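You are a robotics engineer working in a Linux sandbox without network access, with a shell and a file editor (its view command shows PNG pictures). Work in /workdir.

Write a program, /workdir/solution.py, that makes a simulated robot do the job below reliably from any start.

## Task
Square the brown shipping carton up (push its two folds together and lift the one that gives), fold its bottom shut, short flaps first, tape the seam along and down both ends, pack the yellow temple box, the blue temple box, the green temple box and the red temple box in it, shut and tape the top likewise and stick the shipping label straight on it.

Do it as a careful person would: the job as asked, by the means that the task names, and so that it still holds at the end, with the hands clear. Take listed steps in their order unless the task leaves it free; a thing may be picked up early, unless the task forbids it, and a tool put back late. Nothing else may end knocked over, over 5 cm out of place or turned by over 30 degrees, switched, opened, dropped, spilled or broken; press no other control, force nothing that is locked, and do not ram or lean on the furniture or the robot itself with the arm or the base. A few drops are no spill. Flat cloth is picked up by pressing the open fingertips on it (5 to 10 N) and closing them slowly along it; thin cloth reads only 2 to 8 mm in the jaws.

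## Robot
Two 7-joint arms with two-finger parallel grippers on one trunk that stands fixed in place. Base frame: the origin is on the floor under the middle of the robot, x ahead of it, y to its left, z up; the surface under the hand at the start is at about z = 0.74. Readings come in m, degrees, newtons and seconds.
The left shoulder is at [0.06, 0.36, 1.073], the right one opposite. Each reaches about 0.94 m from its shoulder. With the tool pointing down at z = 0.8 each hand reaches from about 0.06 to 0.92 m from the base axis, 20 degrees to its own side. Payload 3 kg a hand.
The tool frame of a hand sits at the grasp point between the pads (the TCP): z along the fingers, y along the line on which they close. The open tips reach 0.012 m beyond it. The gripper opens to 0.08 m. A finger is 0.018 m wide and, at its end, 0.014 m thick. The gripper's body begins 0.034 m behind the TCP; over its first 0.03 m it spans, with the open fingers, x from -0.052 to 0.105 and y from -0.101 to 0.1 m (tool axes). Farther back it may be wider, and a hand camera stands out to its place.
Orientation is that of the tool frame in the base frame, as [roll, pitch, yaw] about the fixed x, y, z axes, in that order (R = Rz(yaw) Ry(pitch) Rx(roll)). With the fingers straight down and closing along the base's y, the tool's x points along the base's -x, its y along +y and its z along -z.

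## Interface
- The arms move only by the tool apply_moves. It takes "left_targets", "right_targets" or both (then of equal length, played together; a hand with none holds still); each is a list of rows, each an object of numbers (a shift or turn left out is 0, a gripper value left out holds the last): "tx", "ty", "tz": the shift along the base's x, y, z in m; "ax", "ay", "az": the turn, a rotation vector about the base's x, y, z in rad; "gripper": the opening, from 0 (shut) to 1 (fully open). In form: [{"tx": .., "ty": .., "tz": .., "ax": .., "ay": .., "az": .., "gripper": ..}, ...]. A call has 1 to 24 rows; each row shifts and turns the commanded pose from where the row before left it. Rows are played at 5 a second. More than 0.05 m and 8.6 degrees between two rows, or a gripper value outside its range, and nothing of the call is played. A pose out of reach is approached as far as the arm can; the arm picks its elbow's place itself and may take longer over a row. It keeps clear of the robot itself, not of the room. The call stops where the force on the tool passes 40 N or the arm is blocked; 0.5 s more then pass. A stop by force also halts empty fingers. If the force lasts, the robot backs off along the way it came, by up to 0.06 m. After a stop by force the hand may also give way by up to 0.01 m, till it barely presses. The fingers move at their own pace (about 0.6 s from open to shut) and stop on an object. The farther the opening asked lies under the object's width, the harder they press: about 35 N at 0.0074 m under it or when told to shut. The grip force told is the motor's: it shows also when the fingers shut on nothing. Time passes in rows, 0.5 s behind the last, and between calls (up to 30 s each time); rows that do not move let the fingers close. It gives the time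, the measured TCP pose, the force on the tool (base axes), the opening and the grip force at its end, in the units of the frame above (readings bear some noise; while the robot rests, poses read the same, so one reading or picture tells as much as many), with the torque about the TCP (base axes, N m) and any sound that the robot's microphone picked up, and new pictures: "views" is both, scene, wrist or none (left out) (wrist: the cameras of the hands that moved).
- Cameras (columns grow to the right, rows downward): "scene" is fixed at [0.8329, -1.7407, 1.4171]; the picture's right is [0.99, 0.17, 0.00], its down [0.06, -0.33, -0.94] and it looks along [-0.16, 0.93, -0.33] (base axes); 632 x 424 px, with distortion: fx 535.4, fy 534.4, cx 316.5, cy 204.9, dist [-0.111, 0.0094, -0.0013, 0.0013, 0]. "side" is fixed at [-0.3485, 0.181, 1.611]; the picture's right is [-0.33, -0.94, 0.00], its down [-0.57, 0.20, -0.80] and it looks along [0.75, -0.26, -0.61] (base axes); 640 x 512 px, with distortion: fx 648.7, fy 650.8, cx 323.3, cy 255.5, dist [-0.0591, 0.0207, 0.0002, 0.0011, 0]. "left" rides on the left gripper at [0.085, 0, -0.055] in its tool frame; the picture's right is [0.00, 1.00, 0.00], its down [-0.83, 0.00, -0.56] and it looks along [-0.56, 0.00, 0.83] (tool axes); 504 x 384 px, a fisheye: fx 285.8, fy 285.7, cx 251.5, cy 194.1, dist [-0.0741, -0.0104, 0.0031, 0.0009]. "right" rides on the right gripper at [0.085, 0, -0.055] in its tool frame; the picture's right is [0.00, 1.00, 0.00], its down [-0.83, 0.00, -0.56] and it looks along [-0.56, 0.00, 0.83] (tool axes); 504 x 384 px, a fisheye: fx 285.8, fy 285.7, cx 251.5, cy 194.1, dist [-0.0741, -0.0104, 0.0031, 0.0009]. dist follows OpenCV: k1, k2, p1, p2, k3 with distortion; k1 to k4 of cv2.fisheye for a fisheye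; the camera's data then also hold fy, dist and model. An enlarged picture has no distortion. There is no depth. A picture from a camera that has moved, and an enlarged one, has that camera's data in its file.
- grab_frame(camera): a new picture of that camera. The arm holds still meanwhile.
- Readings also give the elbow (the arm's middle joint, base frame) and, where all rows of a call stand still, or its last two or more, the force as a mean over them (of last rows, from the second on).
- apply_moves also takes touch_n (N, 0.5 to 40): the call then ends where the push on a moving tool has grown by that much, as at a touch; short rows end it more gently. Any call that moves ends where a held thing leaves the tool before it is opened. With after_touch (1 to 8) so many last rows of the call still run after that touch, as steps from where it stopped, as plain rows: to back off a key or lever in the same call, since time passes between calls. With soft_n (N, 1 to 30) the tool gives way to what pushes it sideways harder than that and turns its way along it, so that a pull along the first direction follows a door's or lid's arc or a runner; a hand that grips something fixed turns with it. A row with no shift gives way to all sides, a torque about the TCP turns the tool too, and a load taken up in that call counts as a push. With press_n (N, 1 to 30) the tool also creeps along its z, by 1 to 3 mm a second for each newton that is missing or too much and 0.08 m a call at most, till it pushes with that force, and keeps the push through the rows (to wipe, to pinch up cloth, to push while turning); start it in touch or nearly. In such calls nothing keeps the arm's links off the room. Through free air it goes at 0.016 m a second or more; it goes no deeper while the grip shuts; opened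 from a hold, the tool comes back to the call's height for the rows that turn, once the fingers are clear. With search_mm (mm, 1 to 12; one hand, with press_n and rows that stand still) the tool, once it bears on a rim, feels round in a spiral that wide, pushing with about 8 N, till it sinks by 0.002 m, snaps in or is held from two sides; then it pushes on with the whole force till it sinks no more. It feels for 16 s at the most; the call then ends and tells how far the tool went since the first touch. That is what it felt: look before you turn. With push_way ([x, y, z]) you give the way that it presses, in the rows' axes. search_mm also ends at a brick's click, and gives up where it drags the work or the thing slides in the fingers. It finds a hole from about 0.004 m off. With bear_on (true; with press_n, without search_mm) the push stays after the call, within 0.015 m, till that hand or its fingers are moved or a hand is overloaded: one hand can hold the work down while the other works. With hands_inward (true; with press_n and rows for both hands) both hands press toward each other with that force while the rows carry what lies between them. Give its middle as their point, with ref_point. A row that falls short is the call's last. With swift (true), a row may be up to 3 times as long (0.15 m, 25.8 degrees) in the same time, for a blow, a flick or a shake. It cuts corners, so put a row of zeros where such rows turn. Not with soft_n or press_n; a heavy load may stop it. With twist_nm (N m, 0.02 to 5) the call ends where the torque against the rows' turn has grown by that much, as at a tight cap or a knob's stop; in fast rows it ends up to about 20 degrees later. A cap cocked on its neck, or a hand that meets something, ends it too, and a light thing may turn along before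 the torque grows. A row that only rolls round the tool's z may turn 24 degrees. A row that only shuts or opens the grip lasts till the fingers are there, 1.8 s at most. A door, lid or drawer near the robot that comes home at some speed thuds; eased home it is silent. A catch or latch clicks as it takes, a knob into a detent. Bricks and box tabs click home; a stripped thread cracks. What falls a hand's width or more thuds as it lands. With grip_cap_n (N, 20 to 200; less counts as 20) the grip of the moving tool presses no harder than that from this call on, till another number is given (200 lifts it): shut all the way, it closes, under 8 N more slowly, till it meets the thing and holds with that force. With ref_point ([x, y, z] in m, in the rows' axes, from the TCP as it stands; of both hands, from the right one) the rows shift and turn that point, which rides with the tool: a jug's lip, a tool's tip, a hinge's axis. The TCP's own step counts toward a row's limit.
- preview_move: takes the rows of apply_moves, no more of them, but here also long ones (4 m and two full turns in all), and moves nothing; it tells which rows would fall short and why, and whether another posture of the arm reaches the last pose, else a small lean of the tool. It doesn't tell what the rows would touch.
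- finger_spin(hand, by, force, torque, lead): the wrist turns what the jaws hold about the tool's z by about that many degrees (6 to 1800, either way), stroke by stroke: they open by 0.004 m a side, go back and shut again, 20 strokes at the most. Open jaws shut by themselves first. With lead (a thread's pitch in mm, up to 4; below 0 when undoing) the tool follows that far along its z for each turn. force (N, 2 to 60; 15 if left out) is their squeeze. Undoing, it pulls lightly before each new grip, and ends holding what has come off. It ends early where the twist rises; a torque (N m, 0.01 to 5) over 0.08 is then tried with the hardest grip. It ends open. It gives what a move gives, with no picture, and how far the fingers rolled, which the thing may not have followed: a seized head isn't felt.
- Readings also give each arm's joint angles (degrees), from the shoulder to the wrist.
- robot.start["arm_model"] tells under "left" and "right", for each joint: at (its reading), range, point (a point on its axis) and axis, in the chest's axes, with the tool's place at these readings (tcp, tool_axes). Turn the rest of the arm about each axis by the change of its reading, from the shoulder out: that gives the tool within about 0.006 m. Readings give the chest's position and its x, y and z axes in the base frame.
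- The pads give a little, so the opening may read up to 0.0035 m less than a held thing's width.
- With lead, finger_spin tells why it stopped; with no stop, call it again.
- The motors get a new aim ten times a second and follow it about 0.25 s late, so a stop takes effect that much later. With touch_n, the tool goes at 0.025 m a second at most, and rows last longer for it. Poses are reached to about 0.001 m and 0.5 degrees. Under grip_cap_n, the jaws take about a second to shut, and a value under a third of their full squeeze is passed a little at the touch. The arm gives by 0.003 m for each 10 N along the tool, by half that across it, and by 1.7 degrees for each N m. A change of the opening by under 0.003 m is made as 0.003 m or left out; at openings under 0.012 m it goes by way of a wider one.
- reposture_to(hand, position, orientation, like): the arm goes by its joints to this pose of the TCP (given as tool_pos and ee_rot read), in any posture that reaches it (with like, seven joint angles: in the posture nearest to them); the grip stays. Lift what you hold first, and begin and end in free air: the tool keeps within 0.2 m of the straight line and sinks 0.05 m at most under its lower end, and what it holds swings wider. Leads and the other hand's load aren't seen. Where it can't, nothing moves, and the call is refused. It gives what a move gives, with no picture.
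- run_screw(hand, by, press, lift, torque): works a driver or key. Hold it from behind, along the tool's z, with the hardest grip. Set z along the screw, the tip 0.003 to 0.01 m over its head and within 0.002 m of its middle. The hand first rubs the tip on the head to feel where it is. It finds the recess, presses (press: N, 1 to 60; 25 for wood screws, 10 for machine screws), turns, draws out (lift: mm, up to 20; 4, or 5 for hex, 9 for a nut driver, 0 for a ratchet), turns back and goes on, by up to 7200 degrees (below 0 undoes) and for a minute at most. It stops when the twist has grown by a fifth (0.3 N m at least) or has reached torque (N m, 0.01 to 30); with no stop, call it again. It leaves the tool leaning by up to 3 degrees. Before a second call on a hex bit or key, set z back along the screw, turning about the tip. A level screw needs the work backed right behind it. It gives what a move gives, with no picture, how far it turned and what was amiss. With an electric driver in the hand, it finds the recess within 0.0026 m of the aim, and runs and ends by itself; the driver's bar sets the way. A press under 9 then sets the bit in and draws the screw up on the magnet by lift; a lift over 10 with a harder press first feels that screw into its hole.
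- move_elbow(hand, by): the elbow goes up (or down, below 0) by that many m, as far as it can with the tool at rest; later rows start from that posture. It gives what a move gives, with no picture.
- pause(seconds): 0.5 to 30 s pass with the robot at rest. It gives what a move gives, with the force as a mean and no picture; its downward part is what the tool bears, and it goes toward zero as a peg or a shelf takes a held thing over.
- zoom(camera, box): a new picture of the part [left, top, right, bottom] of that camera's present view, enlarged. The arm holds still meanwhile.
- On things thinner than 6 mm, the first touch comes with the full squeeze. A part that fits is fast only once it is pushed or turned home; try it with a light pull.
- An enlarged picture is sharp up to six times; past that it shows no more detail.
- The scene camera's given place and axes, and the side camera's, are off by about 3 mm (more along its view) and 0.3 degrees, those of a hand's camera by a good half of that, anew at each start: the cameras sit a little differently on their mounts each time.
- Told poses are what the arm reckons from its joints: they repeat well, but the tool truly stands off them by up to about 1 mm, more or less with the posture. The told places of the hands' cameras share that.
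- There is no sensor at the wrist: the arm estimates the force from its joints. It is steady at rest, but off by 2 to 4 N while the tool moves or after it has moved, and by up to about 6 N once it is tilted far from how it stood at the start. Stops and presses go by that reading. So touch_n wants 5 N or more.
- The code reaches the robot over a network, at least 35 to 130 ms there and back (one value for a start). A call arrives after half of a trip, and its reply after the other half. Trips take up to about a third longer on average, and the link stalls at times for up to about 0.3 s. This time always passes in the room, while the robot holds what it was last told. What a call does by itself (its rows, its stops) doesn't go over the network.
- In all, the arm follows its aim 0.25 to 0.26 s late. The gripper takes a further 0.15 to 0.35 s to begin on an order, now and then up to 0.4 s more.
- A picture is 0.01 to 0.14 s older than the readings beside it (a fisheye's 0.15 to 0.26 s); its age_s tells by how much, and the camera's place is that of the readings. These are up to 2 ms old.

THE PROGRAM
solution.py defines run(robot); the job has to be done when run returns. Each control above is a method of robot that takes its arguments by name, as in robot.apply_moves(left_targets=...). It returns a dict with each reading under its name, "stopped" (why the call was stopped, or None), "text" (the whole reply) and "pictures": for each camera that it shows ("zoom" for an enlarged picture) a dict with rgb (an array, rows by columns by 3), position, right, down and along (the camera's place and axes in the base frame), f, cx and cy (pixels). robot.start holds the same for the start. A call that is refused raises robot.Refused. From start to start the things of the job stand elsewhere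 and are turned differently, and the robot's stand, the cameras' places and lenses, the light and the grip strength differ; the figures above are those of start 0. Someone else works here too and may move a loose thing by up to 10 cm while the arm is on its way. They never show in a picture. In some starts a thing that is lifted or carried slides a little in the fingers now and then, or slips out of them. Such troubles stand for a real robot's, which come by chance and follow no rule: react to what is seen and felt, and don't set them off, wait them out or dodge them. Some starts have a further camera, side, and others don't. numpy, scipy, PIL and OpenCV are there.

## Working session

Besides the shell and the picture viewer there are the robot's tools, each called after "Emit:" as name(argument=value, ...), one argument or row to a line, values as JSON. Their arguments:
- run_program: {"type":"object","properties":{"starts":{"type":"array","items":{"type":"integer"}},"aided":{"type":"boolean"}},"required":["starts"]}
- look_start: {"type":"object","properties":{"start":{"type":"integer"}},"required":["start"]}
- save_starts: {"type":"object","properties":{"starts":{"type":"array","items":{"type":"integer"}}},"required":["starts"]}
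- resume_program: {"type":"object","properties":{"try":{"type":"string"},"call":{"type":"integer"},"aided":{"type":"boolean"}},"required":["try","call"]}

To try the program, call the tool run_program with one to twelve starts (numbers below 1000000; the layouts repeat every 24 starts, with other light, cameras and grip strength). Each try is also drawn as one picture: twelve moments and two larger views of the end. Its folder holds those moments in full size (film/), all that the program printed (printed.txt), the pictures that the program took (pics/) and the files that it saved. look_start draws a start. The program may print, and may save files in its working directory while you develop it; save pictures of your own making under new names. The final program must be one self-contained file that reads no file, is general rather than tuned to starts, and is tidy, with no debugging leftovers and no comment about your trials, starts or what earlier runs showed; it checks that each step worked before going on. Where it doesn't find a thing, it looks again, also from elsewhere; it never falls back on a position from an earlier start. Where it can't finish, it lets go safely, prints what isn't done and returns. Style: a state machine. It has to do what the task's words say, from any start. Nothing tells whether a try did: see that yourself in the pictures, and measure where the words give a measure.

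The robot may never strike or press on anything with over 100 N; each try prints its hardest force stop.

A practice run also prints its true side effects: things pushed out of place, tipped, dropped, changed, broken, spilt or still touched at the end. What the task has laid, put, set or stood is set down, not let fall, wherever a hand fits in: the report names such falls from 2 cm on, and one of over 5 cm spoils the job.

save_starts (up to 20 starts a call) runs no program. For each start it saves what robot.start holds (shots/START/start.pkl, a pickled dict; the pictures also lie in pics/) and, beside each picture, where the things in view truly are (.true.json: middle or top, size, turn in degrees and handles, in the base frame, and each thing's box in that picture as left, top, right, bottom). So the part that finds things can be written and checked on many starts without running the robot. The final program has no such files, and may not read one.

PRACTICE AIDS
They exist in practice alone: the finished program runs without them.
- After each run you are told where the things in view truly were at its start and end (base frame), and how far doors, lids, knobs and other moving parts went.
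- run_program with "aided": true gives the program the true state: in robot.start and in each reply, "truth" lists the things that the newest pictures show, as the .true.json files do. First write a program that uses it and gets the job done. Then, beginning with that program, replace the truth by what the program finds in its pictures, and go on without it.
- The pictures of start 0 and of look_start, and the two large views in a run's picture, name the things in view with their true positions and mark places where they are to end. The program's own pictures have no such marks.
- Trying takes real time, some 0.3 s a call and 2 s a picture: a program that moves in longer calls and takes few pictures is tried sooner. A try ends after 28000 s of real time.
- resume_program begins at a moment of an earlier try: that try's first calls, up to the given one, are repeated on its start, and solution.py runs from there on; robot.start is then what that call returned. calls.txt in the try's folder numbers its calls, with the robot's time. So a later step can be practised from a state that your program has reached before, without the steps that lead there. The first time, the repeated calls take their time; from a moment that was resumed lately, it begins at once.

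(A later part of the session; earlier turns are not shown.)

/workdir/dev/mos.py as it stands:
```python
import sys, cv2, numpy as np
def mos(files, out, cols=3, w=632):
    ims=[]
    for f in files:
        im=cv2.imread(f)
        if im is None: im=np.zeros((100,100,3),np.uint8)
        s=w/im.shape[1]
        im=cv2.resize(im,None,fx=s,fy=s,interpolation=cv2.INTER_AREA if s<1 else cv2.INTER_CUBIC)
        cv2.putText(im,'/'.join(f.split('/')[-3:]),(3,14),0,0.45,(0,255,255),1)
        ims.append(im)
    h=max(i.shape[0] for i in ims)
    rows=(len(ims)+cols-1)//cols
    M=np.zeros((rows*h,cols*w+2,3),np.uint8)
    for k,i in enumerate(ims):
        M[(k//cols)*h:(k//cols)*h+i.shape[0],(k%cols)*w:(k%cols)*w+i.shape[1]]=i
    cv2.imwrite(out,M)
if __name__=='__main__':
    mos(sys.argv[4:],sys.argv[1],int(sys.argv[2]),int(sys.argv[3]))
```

View /workdir/runs/003_start3/pics/000_scene.png

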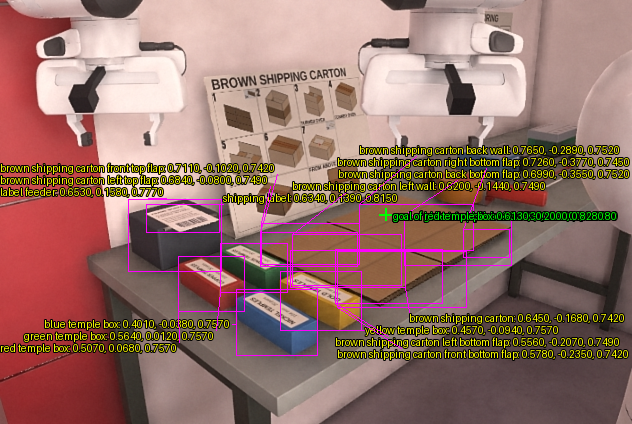

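```bash
cd /workdir; cat > dev/tab2.py <<'E'
import json,glob,pickle
for s in (3,8,13):
    T={}
    for f in glob.glob(f'shots/{s}/pics/*.true.json'):
        for t in json.load(open(f))['things']: T[t['name']]=t
    for n,t in T.items():
        t.pop('box',None)
        if s==3 or 'leaf' in n or 'back top' in n: print(s,t)
E
python3 dev/tab2.py; python3 - <<'E'
import pickle
for s in range(24):
    d=pickle.load(open(f'/workdir/shots/{s}/start.pkl','rb'))
    print(s,d['left_tool_pos'],d['right_tool_pos'],d['chest position'],[(c,p['position'].round(2).tolist(),round(p['f'])) for c,p in d['pictures'].items() if c in('scene','side')], d['pictures']['left']['f'], d['pictures']['left']['rgb'].shape, d['pictures']['left']['model'], d['arm_model']['left']['point'][0])
E
```

```text
3 {'name': 'brown shipping carton', 'centre': [0.645, -0.168, 0.742], 'size': [0.24, 0.101, 0.004], 'yaw': -45.0, 'tilt': 0, 'foot_top_z': [0.74, 0.743]}
3 {'name': 'yellow temple box', 'centre': [0.457, -0.094, 0.757], 'size': [0.116, 0.042, 0.034], 'yaw': 47.0, 'tilt': 0, 'foot_top_z': [0.74, 0.774]}
3 {'name': 'brown shipping carton inside', 'top': [0.613, -0.2, 0.828], 'size': [0.228, 0.158], 'yaw': -45.0}
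3 {'name': 'blue temple box', 'centre': [0.401, -0.038, 0.757], 'size': [0.116, 0.042, 0.034], 'yaw': 43.0, 'tilt': 0, 'foot_top_z': [0.74, 0.774]}
3 {'name': 'green temple box', 'centre': [0.564, 0.012, 0.757], 'size': [0.116, 0.042, 0.034], 'yaw': 46.0, 'tilt': 0, 'foot_top_z': [0.74, 0.774]}
3 {'name': 'red temple box', 'centre': [0.507, 0.068, 0.757], 'size': [0.116, 0.042, 0.034], 'yaw': 43.0, 'tilt': 0, 'foot_top_z': [0.74, 0.774]}
3 {'name': 'shipping label', 'centre': [0.634, 0.139, 0.815], 'size': [0.076, 0.114, 0.0], 'yaw': -45.0, 'tilt': 0, 'foot_top_z': [0.814, 0.816]}
3 {'name': 'label feeder', 'centre': [0.653, 0.158, 0.777], 'size': [0.12, 0.118, 0.075], 'yaw': -45.0, 'tilt': 0, 'foot_top_z': [0.74, 0.815]}
3 {'name': 'brown shipping carton left bottom flap', 'centre': [0.556, -0.207, 0.749], 'handles': [[0.551, -0.251, 0.75]], 'moves': 'turns', 'axis': [0.71, -0.71, 0.03], 'pivot': [0.587, -0.177, 0.749], 'now': 0.0, 'shut_open': [90.0, 0.0]}
3 {'name': 'brown shipping carton front bottom flap', 'centre': [0.578, -0.235, 0.742], 'handles': [[0.526, -0.232, 0.742]], 'moves': 'turns', 'axis': [-0.71, 0.71, 0.0], 'pivot': [0.609, -0.204, 0.742], 'now': 0.0, 'shut_open': [90.0, 0.0]}
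3 {'name': 'brown shipping carton left wall', 'centre': [0.62, -0.144, 0.749], 'moves': 'turns', 'axis': [-0.71, -0.71, 0.0], 'pivot': [0.68, -0.204, 0.75], 'now': 2.0, 'shut_open': [90.0, 0.0]}
3 {'name': 'brown shipping carton back bottom flap', 'centre': [0.699, -0.355, 0.752], 'handles': [[0.702, -0.407, 0.752]], 'moves': 'turns', 'axis': [0.71, -0.71, 0.0], 'pivot': [0.729, -0.324, 0.752], 'now': 0.0, 'shut_open': [90.0, 0.0]}
3 {'name': 'brown shipping carton left top flap', 'centre': [0.684, -0.08, 0.749], 'handles': [[0.708, -0.055, 0.749]], 'moves': 'turns', 'axis': [-0.71, 0.71, -0.03], 'pivot': [0.653, -0.111, 0.749], 'now': 0.0, 'shut_open': [90.0, 0.0]}
3 {'name': 'brown shipping carton front top flap', 'centre': [0.711, -0.102, 0.742], 'handles': [[0.736, -0.078, 0.742]], 'moves': 'turns', 'axis': [0.71, -0.71, 0.0], 'pivot': [0.681, -0.133, 0.742], 'now': 0.0, 'shut_open': [90.0, 0.0]}
3 {'name': 'brown shipping carton right bottom flap', 'centre': [0.726, -0.377, 0.745], 'handles': [[0.682, -0.382, 0.744]], 'moves': 'turns', 'axis': [-0.71, 0.71, -0.03], 'pivot': [0.757, -0.346, 0.745], 'now': -0.0, 'shut_open': [90.0, 0.0]}
3 {'name': 'brown shipping carton back wall', 'centre': [0.765, -0.289, 0.752], 'moves': 'turns', 'axis': [-0.71, -0.71, 0.0], 'pivot': [0.85, -0.373, 0.75], 'now': 178.0, 'shut_open': [90.0, 0.0]}
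8 {'name': 'carton leaflet', 'centre': [0.902, -0.116, 0.888], 'size': [0.42, 0.115, 0.296], 'yaw': -45.0, 'tilt': 0, 'foot_top_z': [0.74, 1.036]}
13 {'name': 'carton leaflet', 'centre': [0.831, -0.116, 0.888], 'size': [0.42, 0.115, 0.296], 'yaw': -45.0, 'tilt': 0, 'foot_top_z': [0.74, 1.036]}
0 [0.4604, 0.1525, 1.0146] [0.4929, -0.3273, 1.0236] [-0.0, -0.0, 1.0729] [('scene', [0.83, -1.74, 1.42], 535), ('side', [-0.35, 0.18, 1.61], 649)] 285.8 (384, 504, 3) fisheye [0.06, 0.36, 0.0]
1 [0.5381, 0.097, 1.044] [0.5361, -0.4001, 1.0533] [-0.0001, -0.0, 1.0731] [('scene', [0.67, -1.5, 1.1], 535), ('side', [0.88, -0.87, 1.51], 502)] 285.8 (384, 504, 3) fisheye [0.06, 0.36, 0.0]
2 [0.5493, 0.1312, 1.0428] [0.4683, -0.3098, 1.0618] [0.0002, -0.0, 1.0729] [('scene', [-0.24, -0.17, 1.11], 535), ('side', [0.81, -0.84, 1.43], 492)] 285.8 (384, 504, 3) fisheye [0.06, 0.36, 0.0]
3 [0.5058, 0.1841, 0.9805] [0.4548, -0.2454, 0.9846] [0.0001, 0.0, 1.0731] [('scene', [-0.21, -0.09, 1.13], 535), ('side', [0.85, -0.71, 1.52], 459)] 285.8 (384, 504, 3) fisheye [0.06, 0.36, 0.0]
4 [0.5337, 0.1052, 1.0758] [0.51, -0.3665, 1.0002] [0.0002, -0.0, 1.073] [('scene', [0.64, -1.03, 1.15], 500), ('side', [-0.2, -0.1, 1.83], 649)] 285.8 (384, 504, 3) fisheye [0.06, 0.36, 0.0]
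5 [0.5628, 0.1822, 0.9775] [0.4791, -0.311, 1.0763] [-0.0001, -0.0, 1.0731] [('scene', [0.95, -1.31, 1.25], 535), ('side', [0.94, -0.67, 1.56], 445)] 285.8 (384, 504, 3) fisheye [0.06, 0.36, 0.0]
6 [0.4821, 0.0583, 1.0345] [0.4425, -0.2979, 1.0808] [0.0001, -0.0001, 1.0731] [('scene', [0.8, -1.43, 1.1], 535), ('side', [-0.06, 0.03, 1.36], 560)] 285.8 (384, 504, 3) fisheye [0.06, 0.36, 0.0]
7 [0.5776, 0.1801, 0.976] [0.4915, -0.274, 0.9886] [-0.0001, -0.0001, 1.0729] [('scene', [0.7, -0.96, 1.23], 465), ('side', [-0.04, 0.2, 1.32], 542)] 285.8 (384, 504, 3) fisheye [0.06, 0.36, 0.0]
8 [0.606, 0.1515, 1.0117] [0.4269, -0.3572, 1.0177] [-0.0001, -0.0, 1.0728] [('scene', [0.82, -1.06, 1.13], 511), ('side', [0.77, -1.56, 1.84], 649)] 285.8 (384, 504, 3) fisheye [0.06, 0.36, 0.0]
9 [0.4721, 0.1119, 0.9888] [0.5404, -0.39, 1.0169] [0.0, -0.0002, 1.073] [('scene', [-0.18, 0.2, 1.09], 498), ('side', [0.09, -0.04, 1.64], 536)] 285.8 (384, 504, 3) fisheye [0.06, 0.36, 0.0]
10 [0.5476, 0.2202, 1.0126] [0.5592, -0.3642, 1.07] [0.0, 0.0, 1.0729] [('scene', [0.95, -1.26, 1.39], 535), ('side', [0.79, -1.84, 2.24], 649)] 285.8 (384, 504, 3) fisheye [0.06, 0.36, 0.0]
11 [0.5514, 0.163, 1.0375] [0.4983, -0.3578, 1.06] [-0.0001, 0.0001, 1.0731] [('scene', [0.78, -1.37, 1.35], 535), ('side', [-0.02, 0.08, 1.48], 551)] 285.8 (384, 504, 3) fisheye [0.06, 0.36, 0.0]
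12 [0.6449, 0.1099, 1.0179] [0.6039, -0.3282, 1.0601] [-0.0001, -0.0001, 1.0729] [('scene', [-0.27, -0.14, 1.04], 535), ('side', [0.05, 0.09, 1.54], 531)] 285.8 (384, 504, 3) fisheye [0.06, 0.36, 0.0]
13 [0.4841, 0.0336, 0.9847] [0.4177, -0.3087, 1.0796] [-0.0, -0.0002, 1.0729] [('scene', [0.53, -1.09, 1.19], 490), ('side', [0.52, -1.04, 1.86], 649)] 285.8 (384, 504, 3) fisheye [0.06, 0.36, 0.0]
14 [0.4956, 0.1463, 1.083] [0.6209, -0.2888, 1.0153] [0.0, 0.0, 1.0729] [('scene', [-0.16, 0.05, 1.21], 535), ('side', [0.96, -1.0, 1.71], 649)] 285.8 (384, 504, 3) fisheye [0.06, 0.36, 0.0]
15 [0.4551, 0.1682, 1.024] [0.6065, -0.2702, 1.0253] [-0.0001, 0.0002, 1.0728] [('scene', [0.93, -1.31, 1.14], 535), ('side', [0.02, 0.03, 1.54], 546)] 285.8 (384, 504, 3) fisheye [0.06, 0.36, 0.0]
16 [0.5544, 0.2124, 1.0361] [0.4783, -0.2158, 1.007] [0.0001, 0.0002, 1.0729] [('scene', [-0.22, -0.17, 1.16], 535), ('side', [-0.32, 0.27, 1.56], 649)] 285.8 (384, 504, 3) fisheye [0.06, 0.36, 0.0]
17 [0.5319, 0.1757, 0.9774] [0.5287, -0.3169, 1.0103] [-0.0001, -0.0002, 1.0731] [('scene', [0.69, -1.35, 1.15], 535), ('side', [0.06, -0.08, 1.56], 516)] 285.8 (384, 504, 3) fisheye [0.06, 0.36, 0.0]
18 [0.6124, 0.2077, 1.0496] [0.5179, -0.2907, 0.9765] [-0.0002, 0.0001, 1.073] [('scene', [0.78, -1.02, 1.06], 527), ('side', [-0.37, 0.02, 2.18], 649)] 285.8 (384, 504, 3) fisheye [0.06, 0.36, 0.0]
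19 [0.5784, 0.2237, 1.0742] [0.5064, -0.2147, 0.9858] [0.0, 0.0, 1.0729] [('scene', [0.68, -1.4, 1.12], 535), ('side', [0.94, -1.17, 2.17], 649)] 285.8 (384, 504, 3) fisheye [0.06, 0.36, 0.0]
20 [0.4073, 0.0506, 1.0839] [0.4121, -0.3645, 1.0739] [-0.0001, 0.0, 1.0731] [('scene', [0.81, -1.08, 1.16], 465), ('side', [0.64, -0.97, 1.92], 593)] 285.8 (384, 504, 3) fisheye [0.06, 0.36, 0.0]
21 [0.634, 0.189, 0.9981] [0.5443, -0.3244, 1.0387] [0.0, -0.0002, 1.0728] [('scene', [0.84, -0.97, 1.09], 522), ('side', [0.04, -0.04, 1.54], 538)] 285.8 (384, 504, 3) fisheye [0.06, 0.36, 0.0]
22 [0.6681, 0.1682, 1.08] [0.5337, -0.3043, 0.9898] [0.0001, -0.0002, 1.0729] [('scene', [0.72, -1.01, 1.19], 479), ('side', [-0.14, -0.12, 1.36], 602)] 285.8 (384, 504, 3) fisheye [0.06, 0.36, 0.0]
23 [0.5823, 0.1361, 1.0589] [0.4999, -0.3017, 1.0541] [-0.0001, 0.0, 1.0731] [('scene', [0.78, -1.04, 1.12], 505), ('side', [0.09, -0.09, 1.62], 490)] 285.8 (384, 504, 3) fisheye [0.06, 0.36, 0.0]
```

```bash
cd /workdir; cat > solution.py <<'E'
import os, sys, time
import numpy as np
from scipy.spatial.transform import Rotation as Rot

def pose(r,h):
    return np.array(r[h+'_tool_pos']), Rot.from_euler('xyz', r[h+'_ee_rot'], degrees=True)

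def run(robot):
    print(os.getcwd(), os.listdir('.'), os.path.exists('/workdir/dev'))
    print([a for a in dir(robot) if not a.startswith('_')])
    r=robot.start
    print(r.keys())
    for box in ([190,60,390,250],[200,70,300,145],[280,60,380,135],[205,130,305,205],[280,120,380,195],[230,160,390,250],[400,150,560,230],[110,180,240,280],[250,180,520,320]):
        z=robot.zoom(camera='scene',box=box)
    print(z.keys(), z['text'], {k:v for k,v in z['pictures']['zoom'].items() if k!='rgb'})
    for t in r.get('truth',[]): print(t)
E
```

```text
(no output)
```

Emit:
run_program(
  starts=[3],
  aided=true,
)

```text
start 3: the program ran to its end; ended at 1 s after 9 calls; force stops 0; side effects: none; picture: runs/004_start3/film.png
truly, at the start (base frame, m): brown shipping carton middle [0.645, -0.168, 0.742], turned -45.0 degrees; yellow temple box middle [0.457, -0.094, 0.757], turned 47.0 degrees; brown shipping carton inside top [0.613, -0.2, 0.828], turned -45.0 degrees; blue temple box middle [0.401, -0.038, 0.757], turned 43.0 degrees; green temple box middle [0.564, 0.012, 0.757], turned 46.0 degrees; red temple box middle [0.507, 0.068, 0.757], turned 43.0 degrees; shipping label middle [0.634, 0.139, 0.815], turned -45.0 degrees; label feeder middle [0.653, 0.158, 0.777], turned -45.0 degrees; brown shipping carton left bottom flap middle [0.556, -0.207, 0.749], turned to 0.0 degrees (shut 90.0, open 0.0); brown shipping carton front bottom flap middle [0.578, -0.235, 0.742], turned to 0.0 degrees (shut 90.0, open 0.0); brown shipping carton left wall middle [0.62, -0.144, 0.749], turned to 2.0 degrees (shut 90.0, open 0.0); brown shipping carton back bottom flap middle [0.699, -0.355, 0.752], turned to 0.0 degrees (shut 90.0, open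 0.0); brown shipping carton left top flap middle [0.684, -0.08, 0.749], turned to 0.0 degrees (shut 90.0, open 0.0); brown shipping carton front top flap middle [0.711, -0.102, 0.742], turned to 0.0 degrees (shut 90.0, open 0.0); brown shipping carton right bottom flap middle [0.726, -0.377, 0.745], turned to -0.0 degrees (shut 90.0, open 0.0); brown shipping carton back wall middle [0.765, -0.289, 0.752], turned to 178.0 degrees (shut 90.0, open 0.0)
truly, at the end (base frame, m): brown shipping carton middle [0.645, -0.168, 0.742], turned -45.0 degrees; yellow temple box middle [0.457, -0.094, 0.757], turned 47.0 degrees; brown shipping carton inside top [0.613, -0.2, 0.828], turned -45.0 degrees; blue temple box middle [0.401, -0.038, 0.757], turned 43.0 degrees; green temple box middle [0.564, 0.012, 0.757], turned 46.0 degrees; red temple box middle [0.507, 0.068, 0.757], turned 43.0 degrees; shipping label middle [0.634, 0.139, 0.815], turned -45.0 degrees; label feeder middle [0.653, 0.158, 0.777], turned -45.0 degrees; brown shipping carton left bottom flap middle [0.556, -0.207, 0.749], turned to 0.0 degrees (shut 90.0, open 0.0); brown shipping carton front bottom flap middle [0.578, -0.235, 0.742], turned to 0.0 degrees (shut 90.0, open 0.0); brown shipping carton left wall middle [0.62, -0.144, 0.749], turned to 2.0 degrees (shut 90.0, open 0.0); brown shipping carton back bottom flap middle [0.699, -0.355, 0.752], turned to 0.0 degrees (shut 90.0, open 0.0); brown shipping carton left top flap middle [0.684, -0.08, 0.749], turned to 0.0 degrees (shut 90.0, open 0.0); brown shipping carton front top flap middle [0.711, -0.102, 0.742], turned to 0.0 degrees (shut 90.0, open 0.0); brown shipping carton right bottom flap middle [0.726, -0.377, 0.745], turned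 to -0.0 degrees (shut 90.0, open 0.0); brown shipping carton back wall middle [0.765, -0.289, 0.752], turned to 178.0 degrees (shut 90.0, open 0.0)
truly, parts that move: brown shipping carton left bottom flap turns from 90 (shut) to 0 (open) degrees: 0 at the start, 0 to 0 on the way, 0 at the end; brown shipping carton front bottom flap turns from 90 (shut) to 0 (open) degrees: 0 at the start, 0 to 0 on the way, 0 at the end; brown shipping carton left wall turns from 90 (shut) to 0 (open) degrees: 2 at the start, 2 to 2 on the way, 2 at the end; brown shipping carton back bottom flap turns from 90 (shut) to 0 (open) degrees: 0 at the start, 0 to 0 on the way, 0 at the end; brown shipping carton left top flap turns from 90 (shut) to 0 (open) degrees: 0 at the start, 0 to 0 on the way, 0 at the end; brown shipping carton front top flap turns from 90 (shut) to 0 (open) degrees: 0 at the start, 0 to 0 on the way, 0 at the end; brown shipping carton right bottom flap turns from 90 (shut) to 0 (open) degrees: -0 at the start, -0 to -0 on the way, -0 at the end; brown shipping carton back wall turns from 90 (shut) to 0 (open) degrees: 178 at the start, 178 to 178 on the way, 178 at the end
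-0.038, 0.757], 'size': [0.116, 0.042, 0.034], 'yaw': 43.0, 'tilt': 0, 'foot_top_z': [0.74, 0.774]}
{'name': 'green temple box', 'centre': [0.564, 0.012, 0.757], 'size': [0.116, 0.042, 0.034], 'yaw': 46.0, 'tilt': 0, 'foot_top_z': [0.74, 0.774]}
{'name': 'red temple box', 'centre': [0.507, 0.068, 0.757], 'size': [0.116, 0.042, 0.034], 'yaw': 43.0, 'tilt': 0, 'foot_top_z': [0.74, 0.774]}
{'name': 'shipping label', 'centre': [0.634, 0.139, 0.815], 'size': [0.076, 0.114, 0.0], 'yaw': -45.0, 'tilt': 0, 'foot_top_z': [0.814, 0.816]}
{'name': 'label feeder', 'centre': [0.653, 0.158, 0.777], 'size': [0.12, 0.118, 0.075], 'yaw': -45.0, 'tilt': 0, 'foot_top_z': [0.74, 0.815]}
{'name': 'brown shipping carton left bottom flap', 'centre': [0.556, -0.207, 0.749], 'handles': [[0.551, -0.251, 0.75]], 'moves': 'turns', 'axis': [0.71, -0.71, 0.03], 'pivot': [0.587, -0.177, 0.749], 'now': 0.0, 'shut_open': [90.0, 0.0]}
{'name': 'brown shipping carton front bottom flap', 'centre': [0.578, -0.235, 0.742], 'handles': [[0.526, -0.232, 0.742]], 'moves': 'turns', 'axis': [-0.71, 0.71, 0.0], 'pivot': [0.609, -0.204, 0.742], 'now': 0.0, 'shut_open': [90.0, 0.0]}
{'name': 'brown shipping carton left wall', 'centre': [0.62, -0.144, 0.749], 'moves': 'turns', 'axis': [-0.71, -0.71, 0.0], 'pivot': [0.68, -0.204, 0.75], 'now': 2.0, 'shut_open': [90.0, 0.0]}
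{'name': 'brown shipping carton back bottom flap', 'centre': [0.699, -0.355, 0.752], 'handles': [[0.702, -0.407, 0.752]], 'moves': 'turns', 'axis': [0.71, -0.71, 0.0], 'pivot': [0.729, -0.324, 0.752], 'now': 0.0, 'shut_open': [90.0, 0.0]}
{'name': 'brown shipping carton left top flap', 'centre': [0.684, -0.08, 0.749], 'handles': [[0.708, -0.055, 0.749]], 'moves': 'turns', 'axis': [-0.71, 0.71, -0.03], 'pivot': [0.653, -0.111, 0.749], 'now': 0.0, 'shut_open': [90.0, 0.0]}
{'name': 'brown shipping carton front top flap', 'centre': [0.711, -0.102, 0.742], 'handles': [[0.736, -0.078, 0.742]], 'moves': 'turns', 'axis': [0.71, -0.71, 0.0], 'pivot': [0.681, -0.133, 0.742], 'now': 0.0, 'shut_open': [90.0, 0.0]}
{'name': 'brown shipping carton right bottom flap', 'centre': [0.726, -0.377, 0.745], 'handles': [[0.682, -0.382, 0.744]], 'moves': 'turns', 'axis': [-0.71, 0.71, -0.03], 'pivot': [0.757, -0.346, 0.745], 'now': -0.0, 'shut_open': [90.0, 0.0]}
{'name': 'brown shipping carton back wall', 'centre': [0.765, -0.289, 0.752], 'moves': 'turns', 'axis': [-0.71, -0.71, 0.0], 'pivot': [0.85, -0.373, 0.75], 'now': 178.0, 'shut_open': [90.0, 0.0]}
```

```bash
cd /workdir; ls -R runs/004_start3; head -c 3000 runs/004_start3/printed.txt; cat runs/004_start3/calls.txt; python3 dev/mos.py dev/m.png 3 632 runs/004_start3/pics/00[1-9]*zoom.png
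```

```text
runs/004_start3:
calls.txt
film
film.png
pics
printed.txt
solution.py

runs/004_start3/film:
00_0s.png
01_0s.png
02_0s.png
03_0s.png
04_0s.png
05_0s.png
06_1s.png
07_1s.png
08_1s.png
09_1s.png
10_1s.png
11_1s.png

runs/004_start3/pics:
000_left.json
000_left.png
000_right.json
000_right.png
000_scene.json
000_scene.png
000_side.json
000_side.png
001_zoom.json
001_zoom.png
002_zoom.json
002_zoom.png
003_zoom.json
003_zoom.png
004_zoom.json
004_zoom.png
005_zoom.json
005_zoom.png
006_zoom.json
006_zoom.png
007_zoom.json
007_zoom.png
008_zoom.json
008_zoom.png
009_zoom.json
009_zoom.png
/workdir/runs/004_start3 ['.link', 'solution.py', 'printed.txt', 'pics'] True
['Refused', 'start']
dict_keys(['stopped', 'text', 't', 'left_tool_pos', 'left_ee_rot', 'left_ft_force', 'left_moment', 'left_width', 'left_gripper_force', 'left_joint angles', 'left_elbow', 'right_tool_pos', 'right_ee_rot', 'right_ft_force', 'right_moment', 'right_width', 'right_gripper_force', 'right_joint angles', 'right_elbow', 'chest position', 'chest axes', 'truth', 'pictures', 'arm_model'])
dict_keys(['stopped', 'text', '2.30 times; it has an f, cx and cy of its own', 'truth', 'pictures']) 2.30 times; it has an f, cx and cy of its own {'position': array([-0.2116, -0.0944,  1.1281]), 'right': array([ 0.0089, -1.    ,  0.    ]), 'down': array([-0.3245, -0.0029, -0.9459]), 'along': array([ 0.9459,  0.0084, -0.3245]), 'f': 1231.1, 'cx': 154.1, 'cy': 104.0, 'age_s': 0.033}
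{'name': 'brown shipping carton', 'centre': [0.645, -0.168, 0.742], 'size': [0.24, 0.101, 0.004], 'yaw': -45.0, 'tilt': 0, 'foot_top_z': [0.74, 0.743]}
{'name': 'yellow temple box', 'centre': [0.457, -0.094, 0.757], 'size': [0.116, 0.042, 0.034], 'yaw': 47.0, 'tilt': 0, 'foot_top_z': [0.74, 0.774]}
{'name': 'brown shipping carton inside', 'top': [0.613, -0.2, 0.828], 'size': [0.228, 0.158], 'yaw': -45.0}
{'name': 'blue temple box', 'centre': [0.401, -0.038, 0.757], 'size': [0.116, 0.042, 0.034], 'yaw': 43.0, 'tilt': 0, 'foot_top_z': [0.74, 0.774]}
{'name': 'green temple box', 'centre': [0.564, 0.012, 0.757], 'size': [0.116, 0.042, 0.034], 'yaw': 46.0, 'tilt': 0, 'foot_top_z': [0.74, 0.774]}
{'name': 'red temple box', 'centre': [0.507, 0.068, 0.757], 'size': [0.116, 0.042, 0.034], 'yaw': 43.0, 'tilt': 0, 'foot_top_z': [0.74, 0.774]}
{'name': 'shipping label', 'centre': [0.634, 0.139, 0.815], 'size': [0.076, 0.114, 0.0], 'yaw': -45.0, 'tilt': 0, 'foot_top_z': [0.814, 0.816]}
{'name': 'label feeder', 'centre': [0.653, 0.158, 0.777], 'size': [0.12, 0.118, 0.075], 'yaw': -45.0, 'tilt': 0, 'foot_top_z': [0.74, 0.815]}
{'name': 'brown shipping carton left bottom flap', 'centre': [0.556, -0.207, 0.749], 'handles': [[0.551, -0.251, 0.75]], 'moves': 'turns', 'axis': [0.71, -0.71, 0.03], 'pivot': [0.587, -0.177, 0.749], 'now': 0.0, 'shut_open': [90.0, 0.0]}
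{'name': 'brown shipping carton front bottom flap', 'centre': [0.578, -0.235, 0.742], 'handles': [[0.526, -0.232, 0.742]], 'moves': 'turns', 'axis': [-0.71, 0.71, 0.0], 'pivot': [0.609, -0.204, 0.742], 'now': 0.0, 'shut_open': [90.0, 0.0]}
{'name': 'brown shipping carton left wall', 'centre': [0.62, -0.144, 0.749], 'moves': 'turns', 'axis': [-0.71, -0.71, 0.0], 'pivot': [0.68, -0.204, 0.75], 'now': 2.0, 'shut_open': [90.0, 0.0]}
{'name': 'brown shipping carton back bottom flap', 'centre': [0.699, -0.355, 0.752], 'handles': [[0.702, -0.407, 0.752]], 'moves': 'turns', 'axis': [0.71, -0.71, 0.0], 'pivot': [0.729, -0.324, 0.752], 'now': 0.0, 'shut_open': [90.0, 0.0]}
{'name': 'brown shipping carton left top flap', 'centre': [0.684, -0.08, 0.749], 'handles': [[01 0.1 s zoom
2 0.2 s zoom
3 0.3 s zoom
4 0.4 s zoom
5 0.5 s zoom
6 0.5 s zoom
7 0.6 s zoom
8 0.7 s zoom
9 0.8 s zoom
```

View /workdir/dev/m.png

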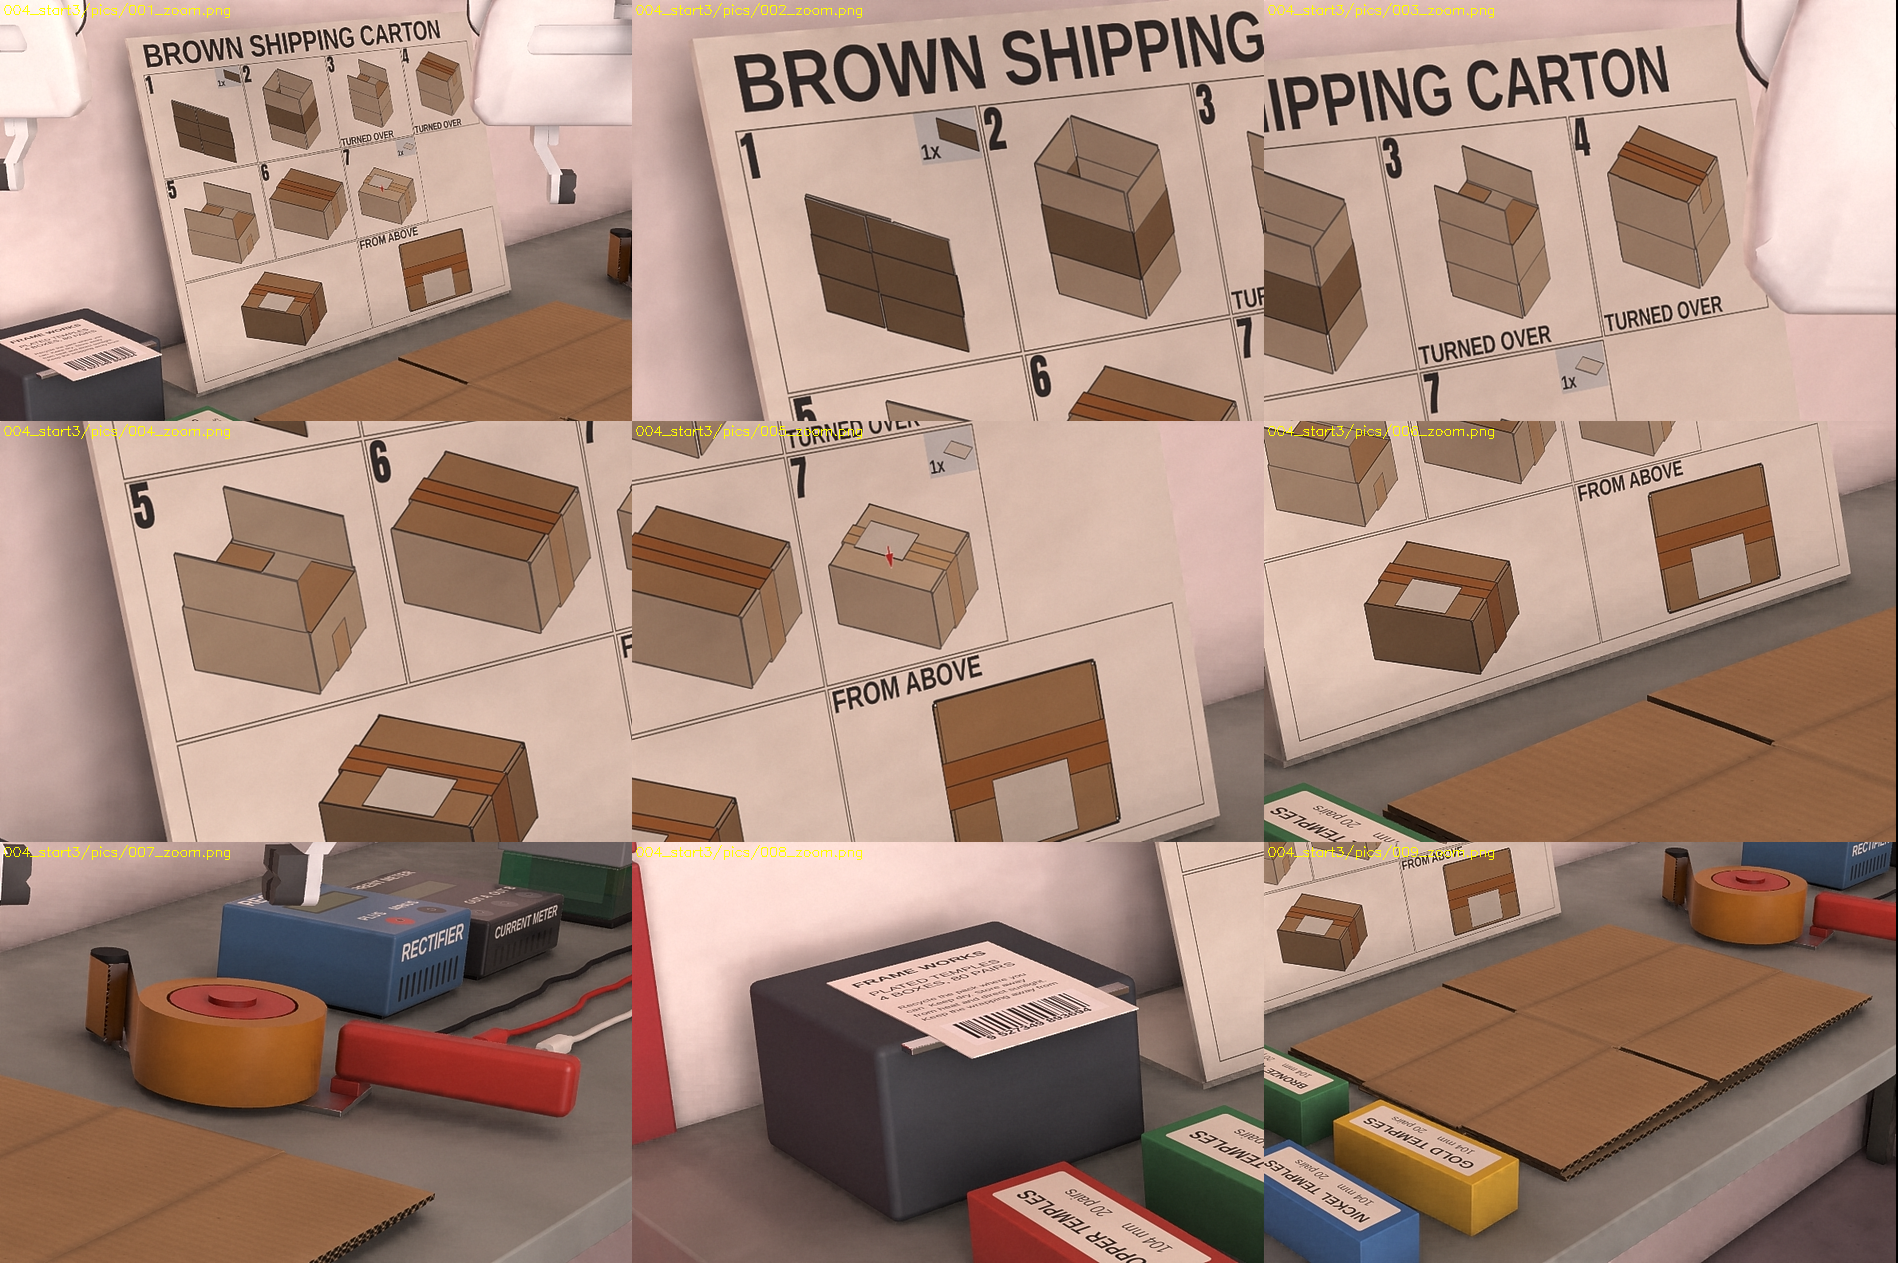

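```bash
cd /workdir; cat > dev/lib0.py <<'E'
import os, sys, time, json, pickle
import numpy as np, cv2
from scipy.spatial.transform import Rotation as Rot
np.set_printoptions(precision=4, suppress=True, linewidth=200)
A=lambda *x: np.array(x if len(x)>1 else x[0],float)
def unit(v): v=np.asarray(v,float); return v/np.linalg.norm(v)
def rot(axis,deg): return Rot.from_rotvec(unit(axis)*np.radians(deg)).as_matrix()
Z=A(0,0,1)
def tool(z,y=None,x=None):
    z=unit(z)
    if y is not None:
        y=unit(A(y)-z*np.dot(y,z)); x=np.cross(y,z)
    else:
        x=unit(A(x)-z*np.dot(x,z)); y=np.cross(z,x)
    return np.column_stack([x,y,z])
def down(yaw): return rot(Z,yaw)@np.diag([-1.,1,-1])
CAM_P=A(0.085,0,-0.055); CAM_A=A(-0.5625,0,0.8268)
def look_pose(target,dist,R):
    "TCP position so that the hand camera at orientation R looks at target from dist"
    return A(target)-dist*(R@CAM_A)-R@CAM_P
class Bot:
    def __init__(s,robot):
        s.r=robot; s.last=dict(robot.start); s.truth={}
        s.note(robot.start)
        s.cmd={h:s.pose(h) for h in('left','right')}
    def note(s,r):
        for k,v in r.items():
            if k!='pictures': s.last[k]=v
        for t in r.get('truth',[]) or []: s.truth[t['name'].replace('brown shipping ','')]=t
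        return r
    def pose(s,h):
        return A(s.last[h+'_tool_pos']), Rot.from_euler('xyz',s.last[h+'_ee_rot'],degrees=True).as_matrix()
    def force(s,h): return A(s.last[h+'_ft_force'])
    def joints(s,h): return A(s.last[h+'_joint angles'])
    def sync(s):
        s.cmd={h:s.pose(h) for h in('left','right')}
    def show(s,tag=''):
        o=f'{tag} t={s.last["t"]}'
        for h in('left','right'):
            o+=f' | {h[0]} {s.pose(h)[0]} F{s.force(h).round(1)} w{s.last[h+"_width"]:.4f}'
        if s.last.get('stopped'): o+=' STOP '+str(s.last['stopped'])
        print(o,flush=True)
    def go(s,left=None,right=None,step=0.04,ang=8.0,grip=None,n=None,hold=0,**kw):
        "left/right: (p,R) or list of such; waypoints of both hands are played together"
        tr={}
        for h,w in(('left',left),('right',right)):
            if w is None: continue
            if isinstance(w,tuple): w=[w]
            tr[h]=w
        m=max(len(w) for w in tr.values())
        rows={h:[] for h in tr}
        cur={h:s.cmd[h] for h in tr}
        for i in range(m):
            nx={}
            k=n or 1
            for h in tr:
                w=tr[h][min(i,len(tr[h])-1)]
                p=cur[h][0] if w[0] is None else A(w[0]); R=cur[h][1] if len(w)<2 or w[1] is None else w[1]
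                nx[h]=(p,R)
                rv=Rot.from_matrix(R@cur[h][1].T).as_rotvec()
                k=max(k,int(np.ceil(np.linalg.norm(p-cur[h][0])/step-1e-9)),int(np.ceil(np.degrees(np.linalg.norm(rv))/ang-1e-9)))
            for h in tr:
                w=tr[h][min(i,len(tr[h])-1)]
                d=(nx[h][0]-cur[h][0])/k; rv=Rot.from_matrix(nx[h][1]@cur[h][1].T).as_rotvec()/k
                for j in range(k):
                    row=dict(tx=d[0],ty=d[1],tz=d[2],ax=rv[0],ay=rv[1],az=rv[2])
                    if len(w)>2 and w[2] is not None: row['gripper']=w[2]
                    rows[h].append({a:float(b) for a,b in row.items()})
                cur[h]=nx[h]
        for h in tr: rows[h]+= [dict(tx=0.0)]*hold
        N=len(next(iter(rows.values())))
        views=kw.pop('views',None)
        for i in range(0,N,24):
            a={h+'_targets':rows[h][i:i+24] for h in rows}
            if views and i+24>=N: a['views']=views
            r=s.note(s.r.apply_moves(**a,**kw))
            if r['stopped']:
                for h in tr: s.cmd[h]=s.pose(h)
                return r
        for h in tr: s.cmd[h]=cur[h]
        return r
    def grip(s,h,v,**kw):
        return s.note(s.r.apply_moves(**{h+'_targets':[dict(gripper=float(v))]},**kw))
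    def repo(s,h,p,R,like=None):
        kw={} if like is None else dict(like=[float(x) for x in like])
        r=s.note(s.r.reposture_to(hand=h,position=[float(x) for x in p],orientation=[float(x) for x in Rot.from_matrix(R).as_euler('xyz',degrees=True)],**kw))
        s.cmd[h]=s.pose(h); return r
    def pic(s,c):
        r=s.note(s.r.grab_frame(camera=c)); return r['pictures'][c]
    def zoom(s,c,box):
        r=s.note(s.r.zoom(camera=c,box=[int(b) for b in box])); return r['pictures']['zoom']
E
cat > solution.py <<'E'
import sys; sys.path.insert(0,'/workdir/dev')
from lib0 import *
def run(robot):
    b=Bot(robot)
    G=A(0.93,-0.52,0.77)
    R=down(-30)
    r=b.go(right=(A(0.70,-0.45,1.02),R),views='wrist'); b.show(); print(r['text'])
    for t in r['truth']: print(t)
    R=rot(Z,-30)@rot([0,1,0],20)@down(0)
    r=b.go(right=(A(0.82,-0.5,0.95),R),views='wrist'); b.show(); print(b.joints('right'))
    for t in r['truth']: print(t)
E
```

```text
(no output)
```

Emit:
run_program(
  starts=[3],
  aided=true,
)

```text
start 3: the program ran to its end; ended at 4 s after 2 calls; force stops 0; side effects: none; picture: runs/005_start3/film.png
truly, at the start (base frame, m): brown shipping carton middle [0.645, -0.168, 0.742], turned -45.0 degrees; yellow temple box middle [0.457, -0.094, 0.757], turned 47.0 degrees; brown shipping carton inside top [0.613, -0.2, 0.828], turned -45.0 degrees; blue temple box middle [0.401, -0.038, 0.757], turned 43.0 degrees; green temple box middle [0.564, 0.012, 0.757], turned 46.0 degrees; red temple box middle [0.507, 0.068, 0.757], turned 43.0 degrees; shipping label middle [0.634, 0.139, 0.815], turned -45.0 degrees; label feeder middle [0.653, 0.158, 0.777], turned -45.0 degrees; brown shipping carton left bottom flap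 middle [0.556, -0.207, 0.749], turned to 0.0 degrees (shut 90.0, open 0.0); brown shipping carton front bottom flap middle [0.578, -0.235, 0.742], turned to 0.0 degrees (shut 90.0, open 0.0); brown shipping carton left wall middle [0.62, -0.144, 0.749], turned to 2.0 degrees (shut 90.0, open 0.0); brown shipping carton back bottom flap middle [0.699, -0.355, 0.752], turned to 0.0 degrees (shut 90.0, open 0.0); brown shipping carton left top flap middle [0.684, -0.08, 0.749], turned to 0.0 degrees (shut 90.0, open 0.0); brown shipping carton front top flap middle [0.711, -0.102, 0.742], turned to 0.0 degrees (shut 90.0, open 0.0); brown shipping carton right bottom flap middle [0.726, -0.377, 0.745], turned to -0.0 degrees (shut 90.0, open 0.0); brown shipping carton back wall middle [0.765, -0.289, 0.752], turned to 178.0 degrees (shut 90.0, open 0.0)
truly, at the end (base frame, m): brown shipping carton middle [0.645, -0.168, 0.742], turned -45.0 degrees; yellow temple box middle [0.457, -0.094, 0.757], turned 47.0 degrees; brown shipping carton inside top [0.613, -0.2, 0.828], turned -45.0 degrees; blue temple box middle [0.401, -0.038, 0.757], turned 43.0 degrees; green temple box middle [0.564, 0.012, 0.757], turned 46.0 degrees; red temple box middle [0.507, 0.068, 0.757], turned 43.0 degrees; shipping label middle [0.634, 0.139, 0.815], turned -45.0 degrees; label feeder middle [0.653, 0.158, 0.777], turned -45.0 degrees; brown shipping carton right bottom flap middle [0.726, -0.377, 0.745], turned to -0.0 degrees (shut 90.0, open 0.0); red tape gun middle [0.945, -0.449, 0.769], turned 55.0 degrees; brown shipping carton back bottom flap middle [0.699, -0.355, 0.752], turned to 0.0 degrees (shut 90.0, open 0.0); brown shipping carton right wall middle [0.79, -0.314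, 0.745], turned to 2.0 degrees (shut 90.0, open 0.0); brown shipping carton back wall middle [0.765, -0.289, 0.752], turned to 178.0 degrees (shut 90.0, open 0.0); black plug middle [1.016, -0.53, 0.746], turned -172.0 degrees; brown shipping carton right top flap middle [0.853, -0.25, 0.745], turned to -0.0 degrees (shut 90.0, open 0.0); brown shipping carton back top flap middle [0.831, -0.222, 0.752], turned to 0.0 degrees (shut 90.0, open 0.0)
truly, parts that move: brown shipping carton left bottom flap turns from 90 (shut) to 0 (open) degrees: 0 at the start, 0 to 0 on the way, 0 at the end; brown shipping carton front bottom flap turns from 90 (shut) to 0 (open) degrees: 0 at the start, 0 to 0 on the way, 0 at the end; brown shipping carton left wall turns from 90 (shut) to 0 (open) degrees: 2 at the start, 2 to 2 on the way, 2 at the end; brown shipping carton back bottom flap turns from 90 (shut) to 0 (open) degrees: 0 at the start, 0 to 0 on the way, 0 at the end; brown shipping carton left top flap turns from 90 (shut) to 0 (open) degrees: 0 at the start, 0 to 0 on the way, 0 at the end; brown shipping carton front top flap turns from 90 (shut) to 0 (open) degrees: 0 at the start, 0 to 0 on the way, 0 at the end; brown shipping carton right bottom flap turns from 90 (shut) to 0 (open) degrees: -0 at the start, -0 to -0 on the way, -0 at the end; brown shipping carton back wall turns from 90 (shut) to 0 (open) degrees: 178 at the start, 178 to 178 on the way, 178 at the end

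{'name': 'brown shipping carton inside', 'top': [0.613, -0.2, 0.828], 'size': [0.228, 0.158], 'yaw': -45.0}
{'name': 'blue temple box', 'centre': [0.401, -0.038, 0.757], 'size': [0.116, 0.042, 0.034], 'yaw': 43.0, 'tilt': 0, 'foot_top_z': [0.74, 0.774]}
{'name': 'green temple box', 'centre': [0.564, 0.012, 0.757], 'size': [0.116, 0.042, 0.034], 'yaw': 46.0, 'tilt': 0, 'foot_top_z': [0.74, 0.774]}
{'name': 'red temple box', 'centre': [0.507, 0.068, 0.757], 'size': [0.116, 0.042, 0.034], 'yaw': 43.0, 'tilt': 0, 'foot_top_z': [0.74, 0.774]}
{'name': 'shipping label', 'centre': [0.634, 0.139, 0.815], 'size': [0.076, 0.114, 0.0], 'yaw': -45.0, 'tilt': 0, 'foot_top_z': [0.814, 0.816]}
{'name': 'label feeder', 'centre': [0.653, 0.158, 0.777], 'size': [0.12, 0.118, 0.075], 'yaw': -45.0, 'tilt': 0, 'foot_top_z': [0.74, 0.815]}
{'name': 'brown shipping carton right bottom flap', 'centre': [0.726, -0.377, 0.745], 'handles': [[0.682, -0.382, 0.744]], 'moves': 'turns', 'axis': [-0.71, 0.71, -0.03], 'pivot': [0.757, -0.346, 0.745], 'now': -0.0, 'shut_open': [90.0, 0.0]}
{'name': 'red tape gun', 'centre': [0.945, -0.449, 0.769], 'size': [0.307, 0.125, 0.058], 'yaw': 55.0, 'tilt': 0, 'foot_top_z': [0.74, 0.798], 'handles': [[0.906, -0.536, 0.769]]}
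{'name': 'brown shipping carton back bottom flap', 'centre': [0.699, -0.355, 0.752], 'handles': [[0.702, -0.407, 0.752]], 'moves': 'turns', 'axis': [0.71, -0.71, 0.0], 'pivot': [0.729, -0.324, 0.752], 'now': 0.0, 'shut_open': [90.0, 0.0]}
{'name': 'brown shipping carton right wall', 'centre': [0.79, -0.314, 0.745], 'moves': 'turns', 'axis': [-0.71, -0.71, 0.0], 'pivot': [0.73, -0.253, 0.743], 'now': 2.0, 'shut_open': [90.0, 0.0]}
{'name': 'brown shipping carton back wall', 'centre': [0.765, -0.289, 0.752], 'moves': 'turns', 'axis': [-0.71, -0.71, 0.0], 'pivot': [0.85, -0.373, 0.75], 'now': 178.0, 'shut_open': [90.0, 0.0]}
{'name': 'black plug', 'centre': [1.016, -0.53, 0.746], 'size': [0.011, 0.011, 0.052], 'yaw': -172.0, 'tilt': 90, 'foot_top_z': [0.74, 0.751]}
{'name': 'brown shipping carton right top flap', 'centre': [0.853, -0.25, 0.745], 'handles': [[0.878, -0.225, 0.745]], 'moves': 'turns', 'axis': [0.71, -0.71, 0.03], 'pivot': [0.823, -0.28, 0.745], 'now': -0.0, 'shut_open': [90.0, 0.0]}
{'name': 'brown shipping carton back top flap', 'centre': [0.831, -0.222, 0.752], 'handles': [[0.856, -0.198, 0.752]], 'moves': 'turns', 'axis': [-0.71, 0.71, 0.0], 'pivot': [0.801, -0.253, 0.752], 'now': 0.0, 'shut_open': [90.0, 0.0]}
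```

```bash
cd /workdir; head -20 runs/005_start3/printed.txt | cut -c1-300; python3 dev/mos.py dev/m.png 2 900 runs/005_start3/pics/00[1-9]*.png
```

```text
 t=2.4 | l [0.5057 0.1842 0.9805] F[-0.3  0.  -0.7] w0.0799 | r [ 0.6994 -0.4498  1.0197] F[2.2 0.9 1.3] w0.0799
t: 2.4
left_tool_pos: [0.5057, 0.1842, 0.9805]
left_ee_rot: [180.0, 0.0, -180.0]
left_ft_force: [-0.3, 0.0, -0.7]
left_moment: [0.07, -0.26, 0.11]
left_width: 0.0799
left_gripper_force: 0.1
left_joint angles: [15.9, -4.5, 5.7, 138.5, 0.6, 46.0, 21.1]
left_elbow: [0.1128, 0.3369, 1.3939]
right_tool_pos: [0.6994, -0.4498, 1.0197]
right_ee_rot: [180.0, -0.2, 150.2]
right_ft_force: [2.2, 0.9, 1.3]
right_moment: [-0.23, 0.27, 0.02]
right_width: 0.0799
right_gripper_force: 0.2
right_joint angles: [-4.5, 19.6, -4.0, 99.8, 1.7, 60.9, 20.8]
right_elbow: [0.2431, -0.3801, 1.343]
right joints allow a turn about the tool's z of: [100.0, -240.0]
chest position: [-0.0, 0.0002, 1.0731]
```

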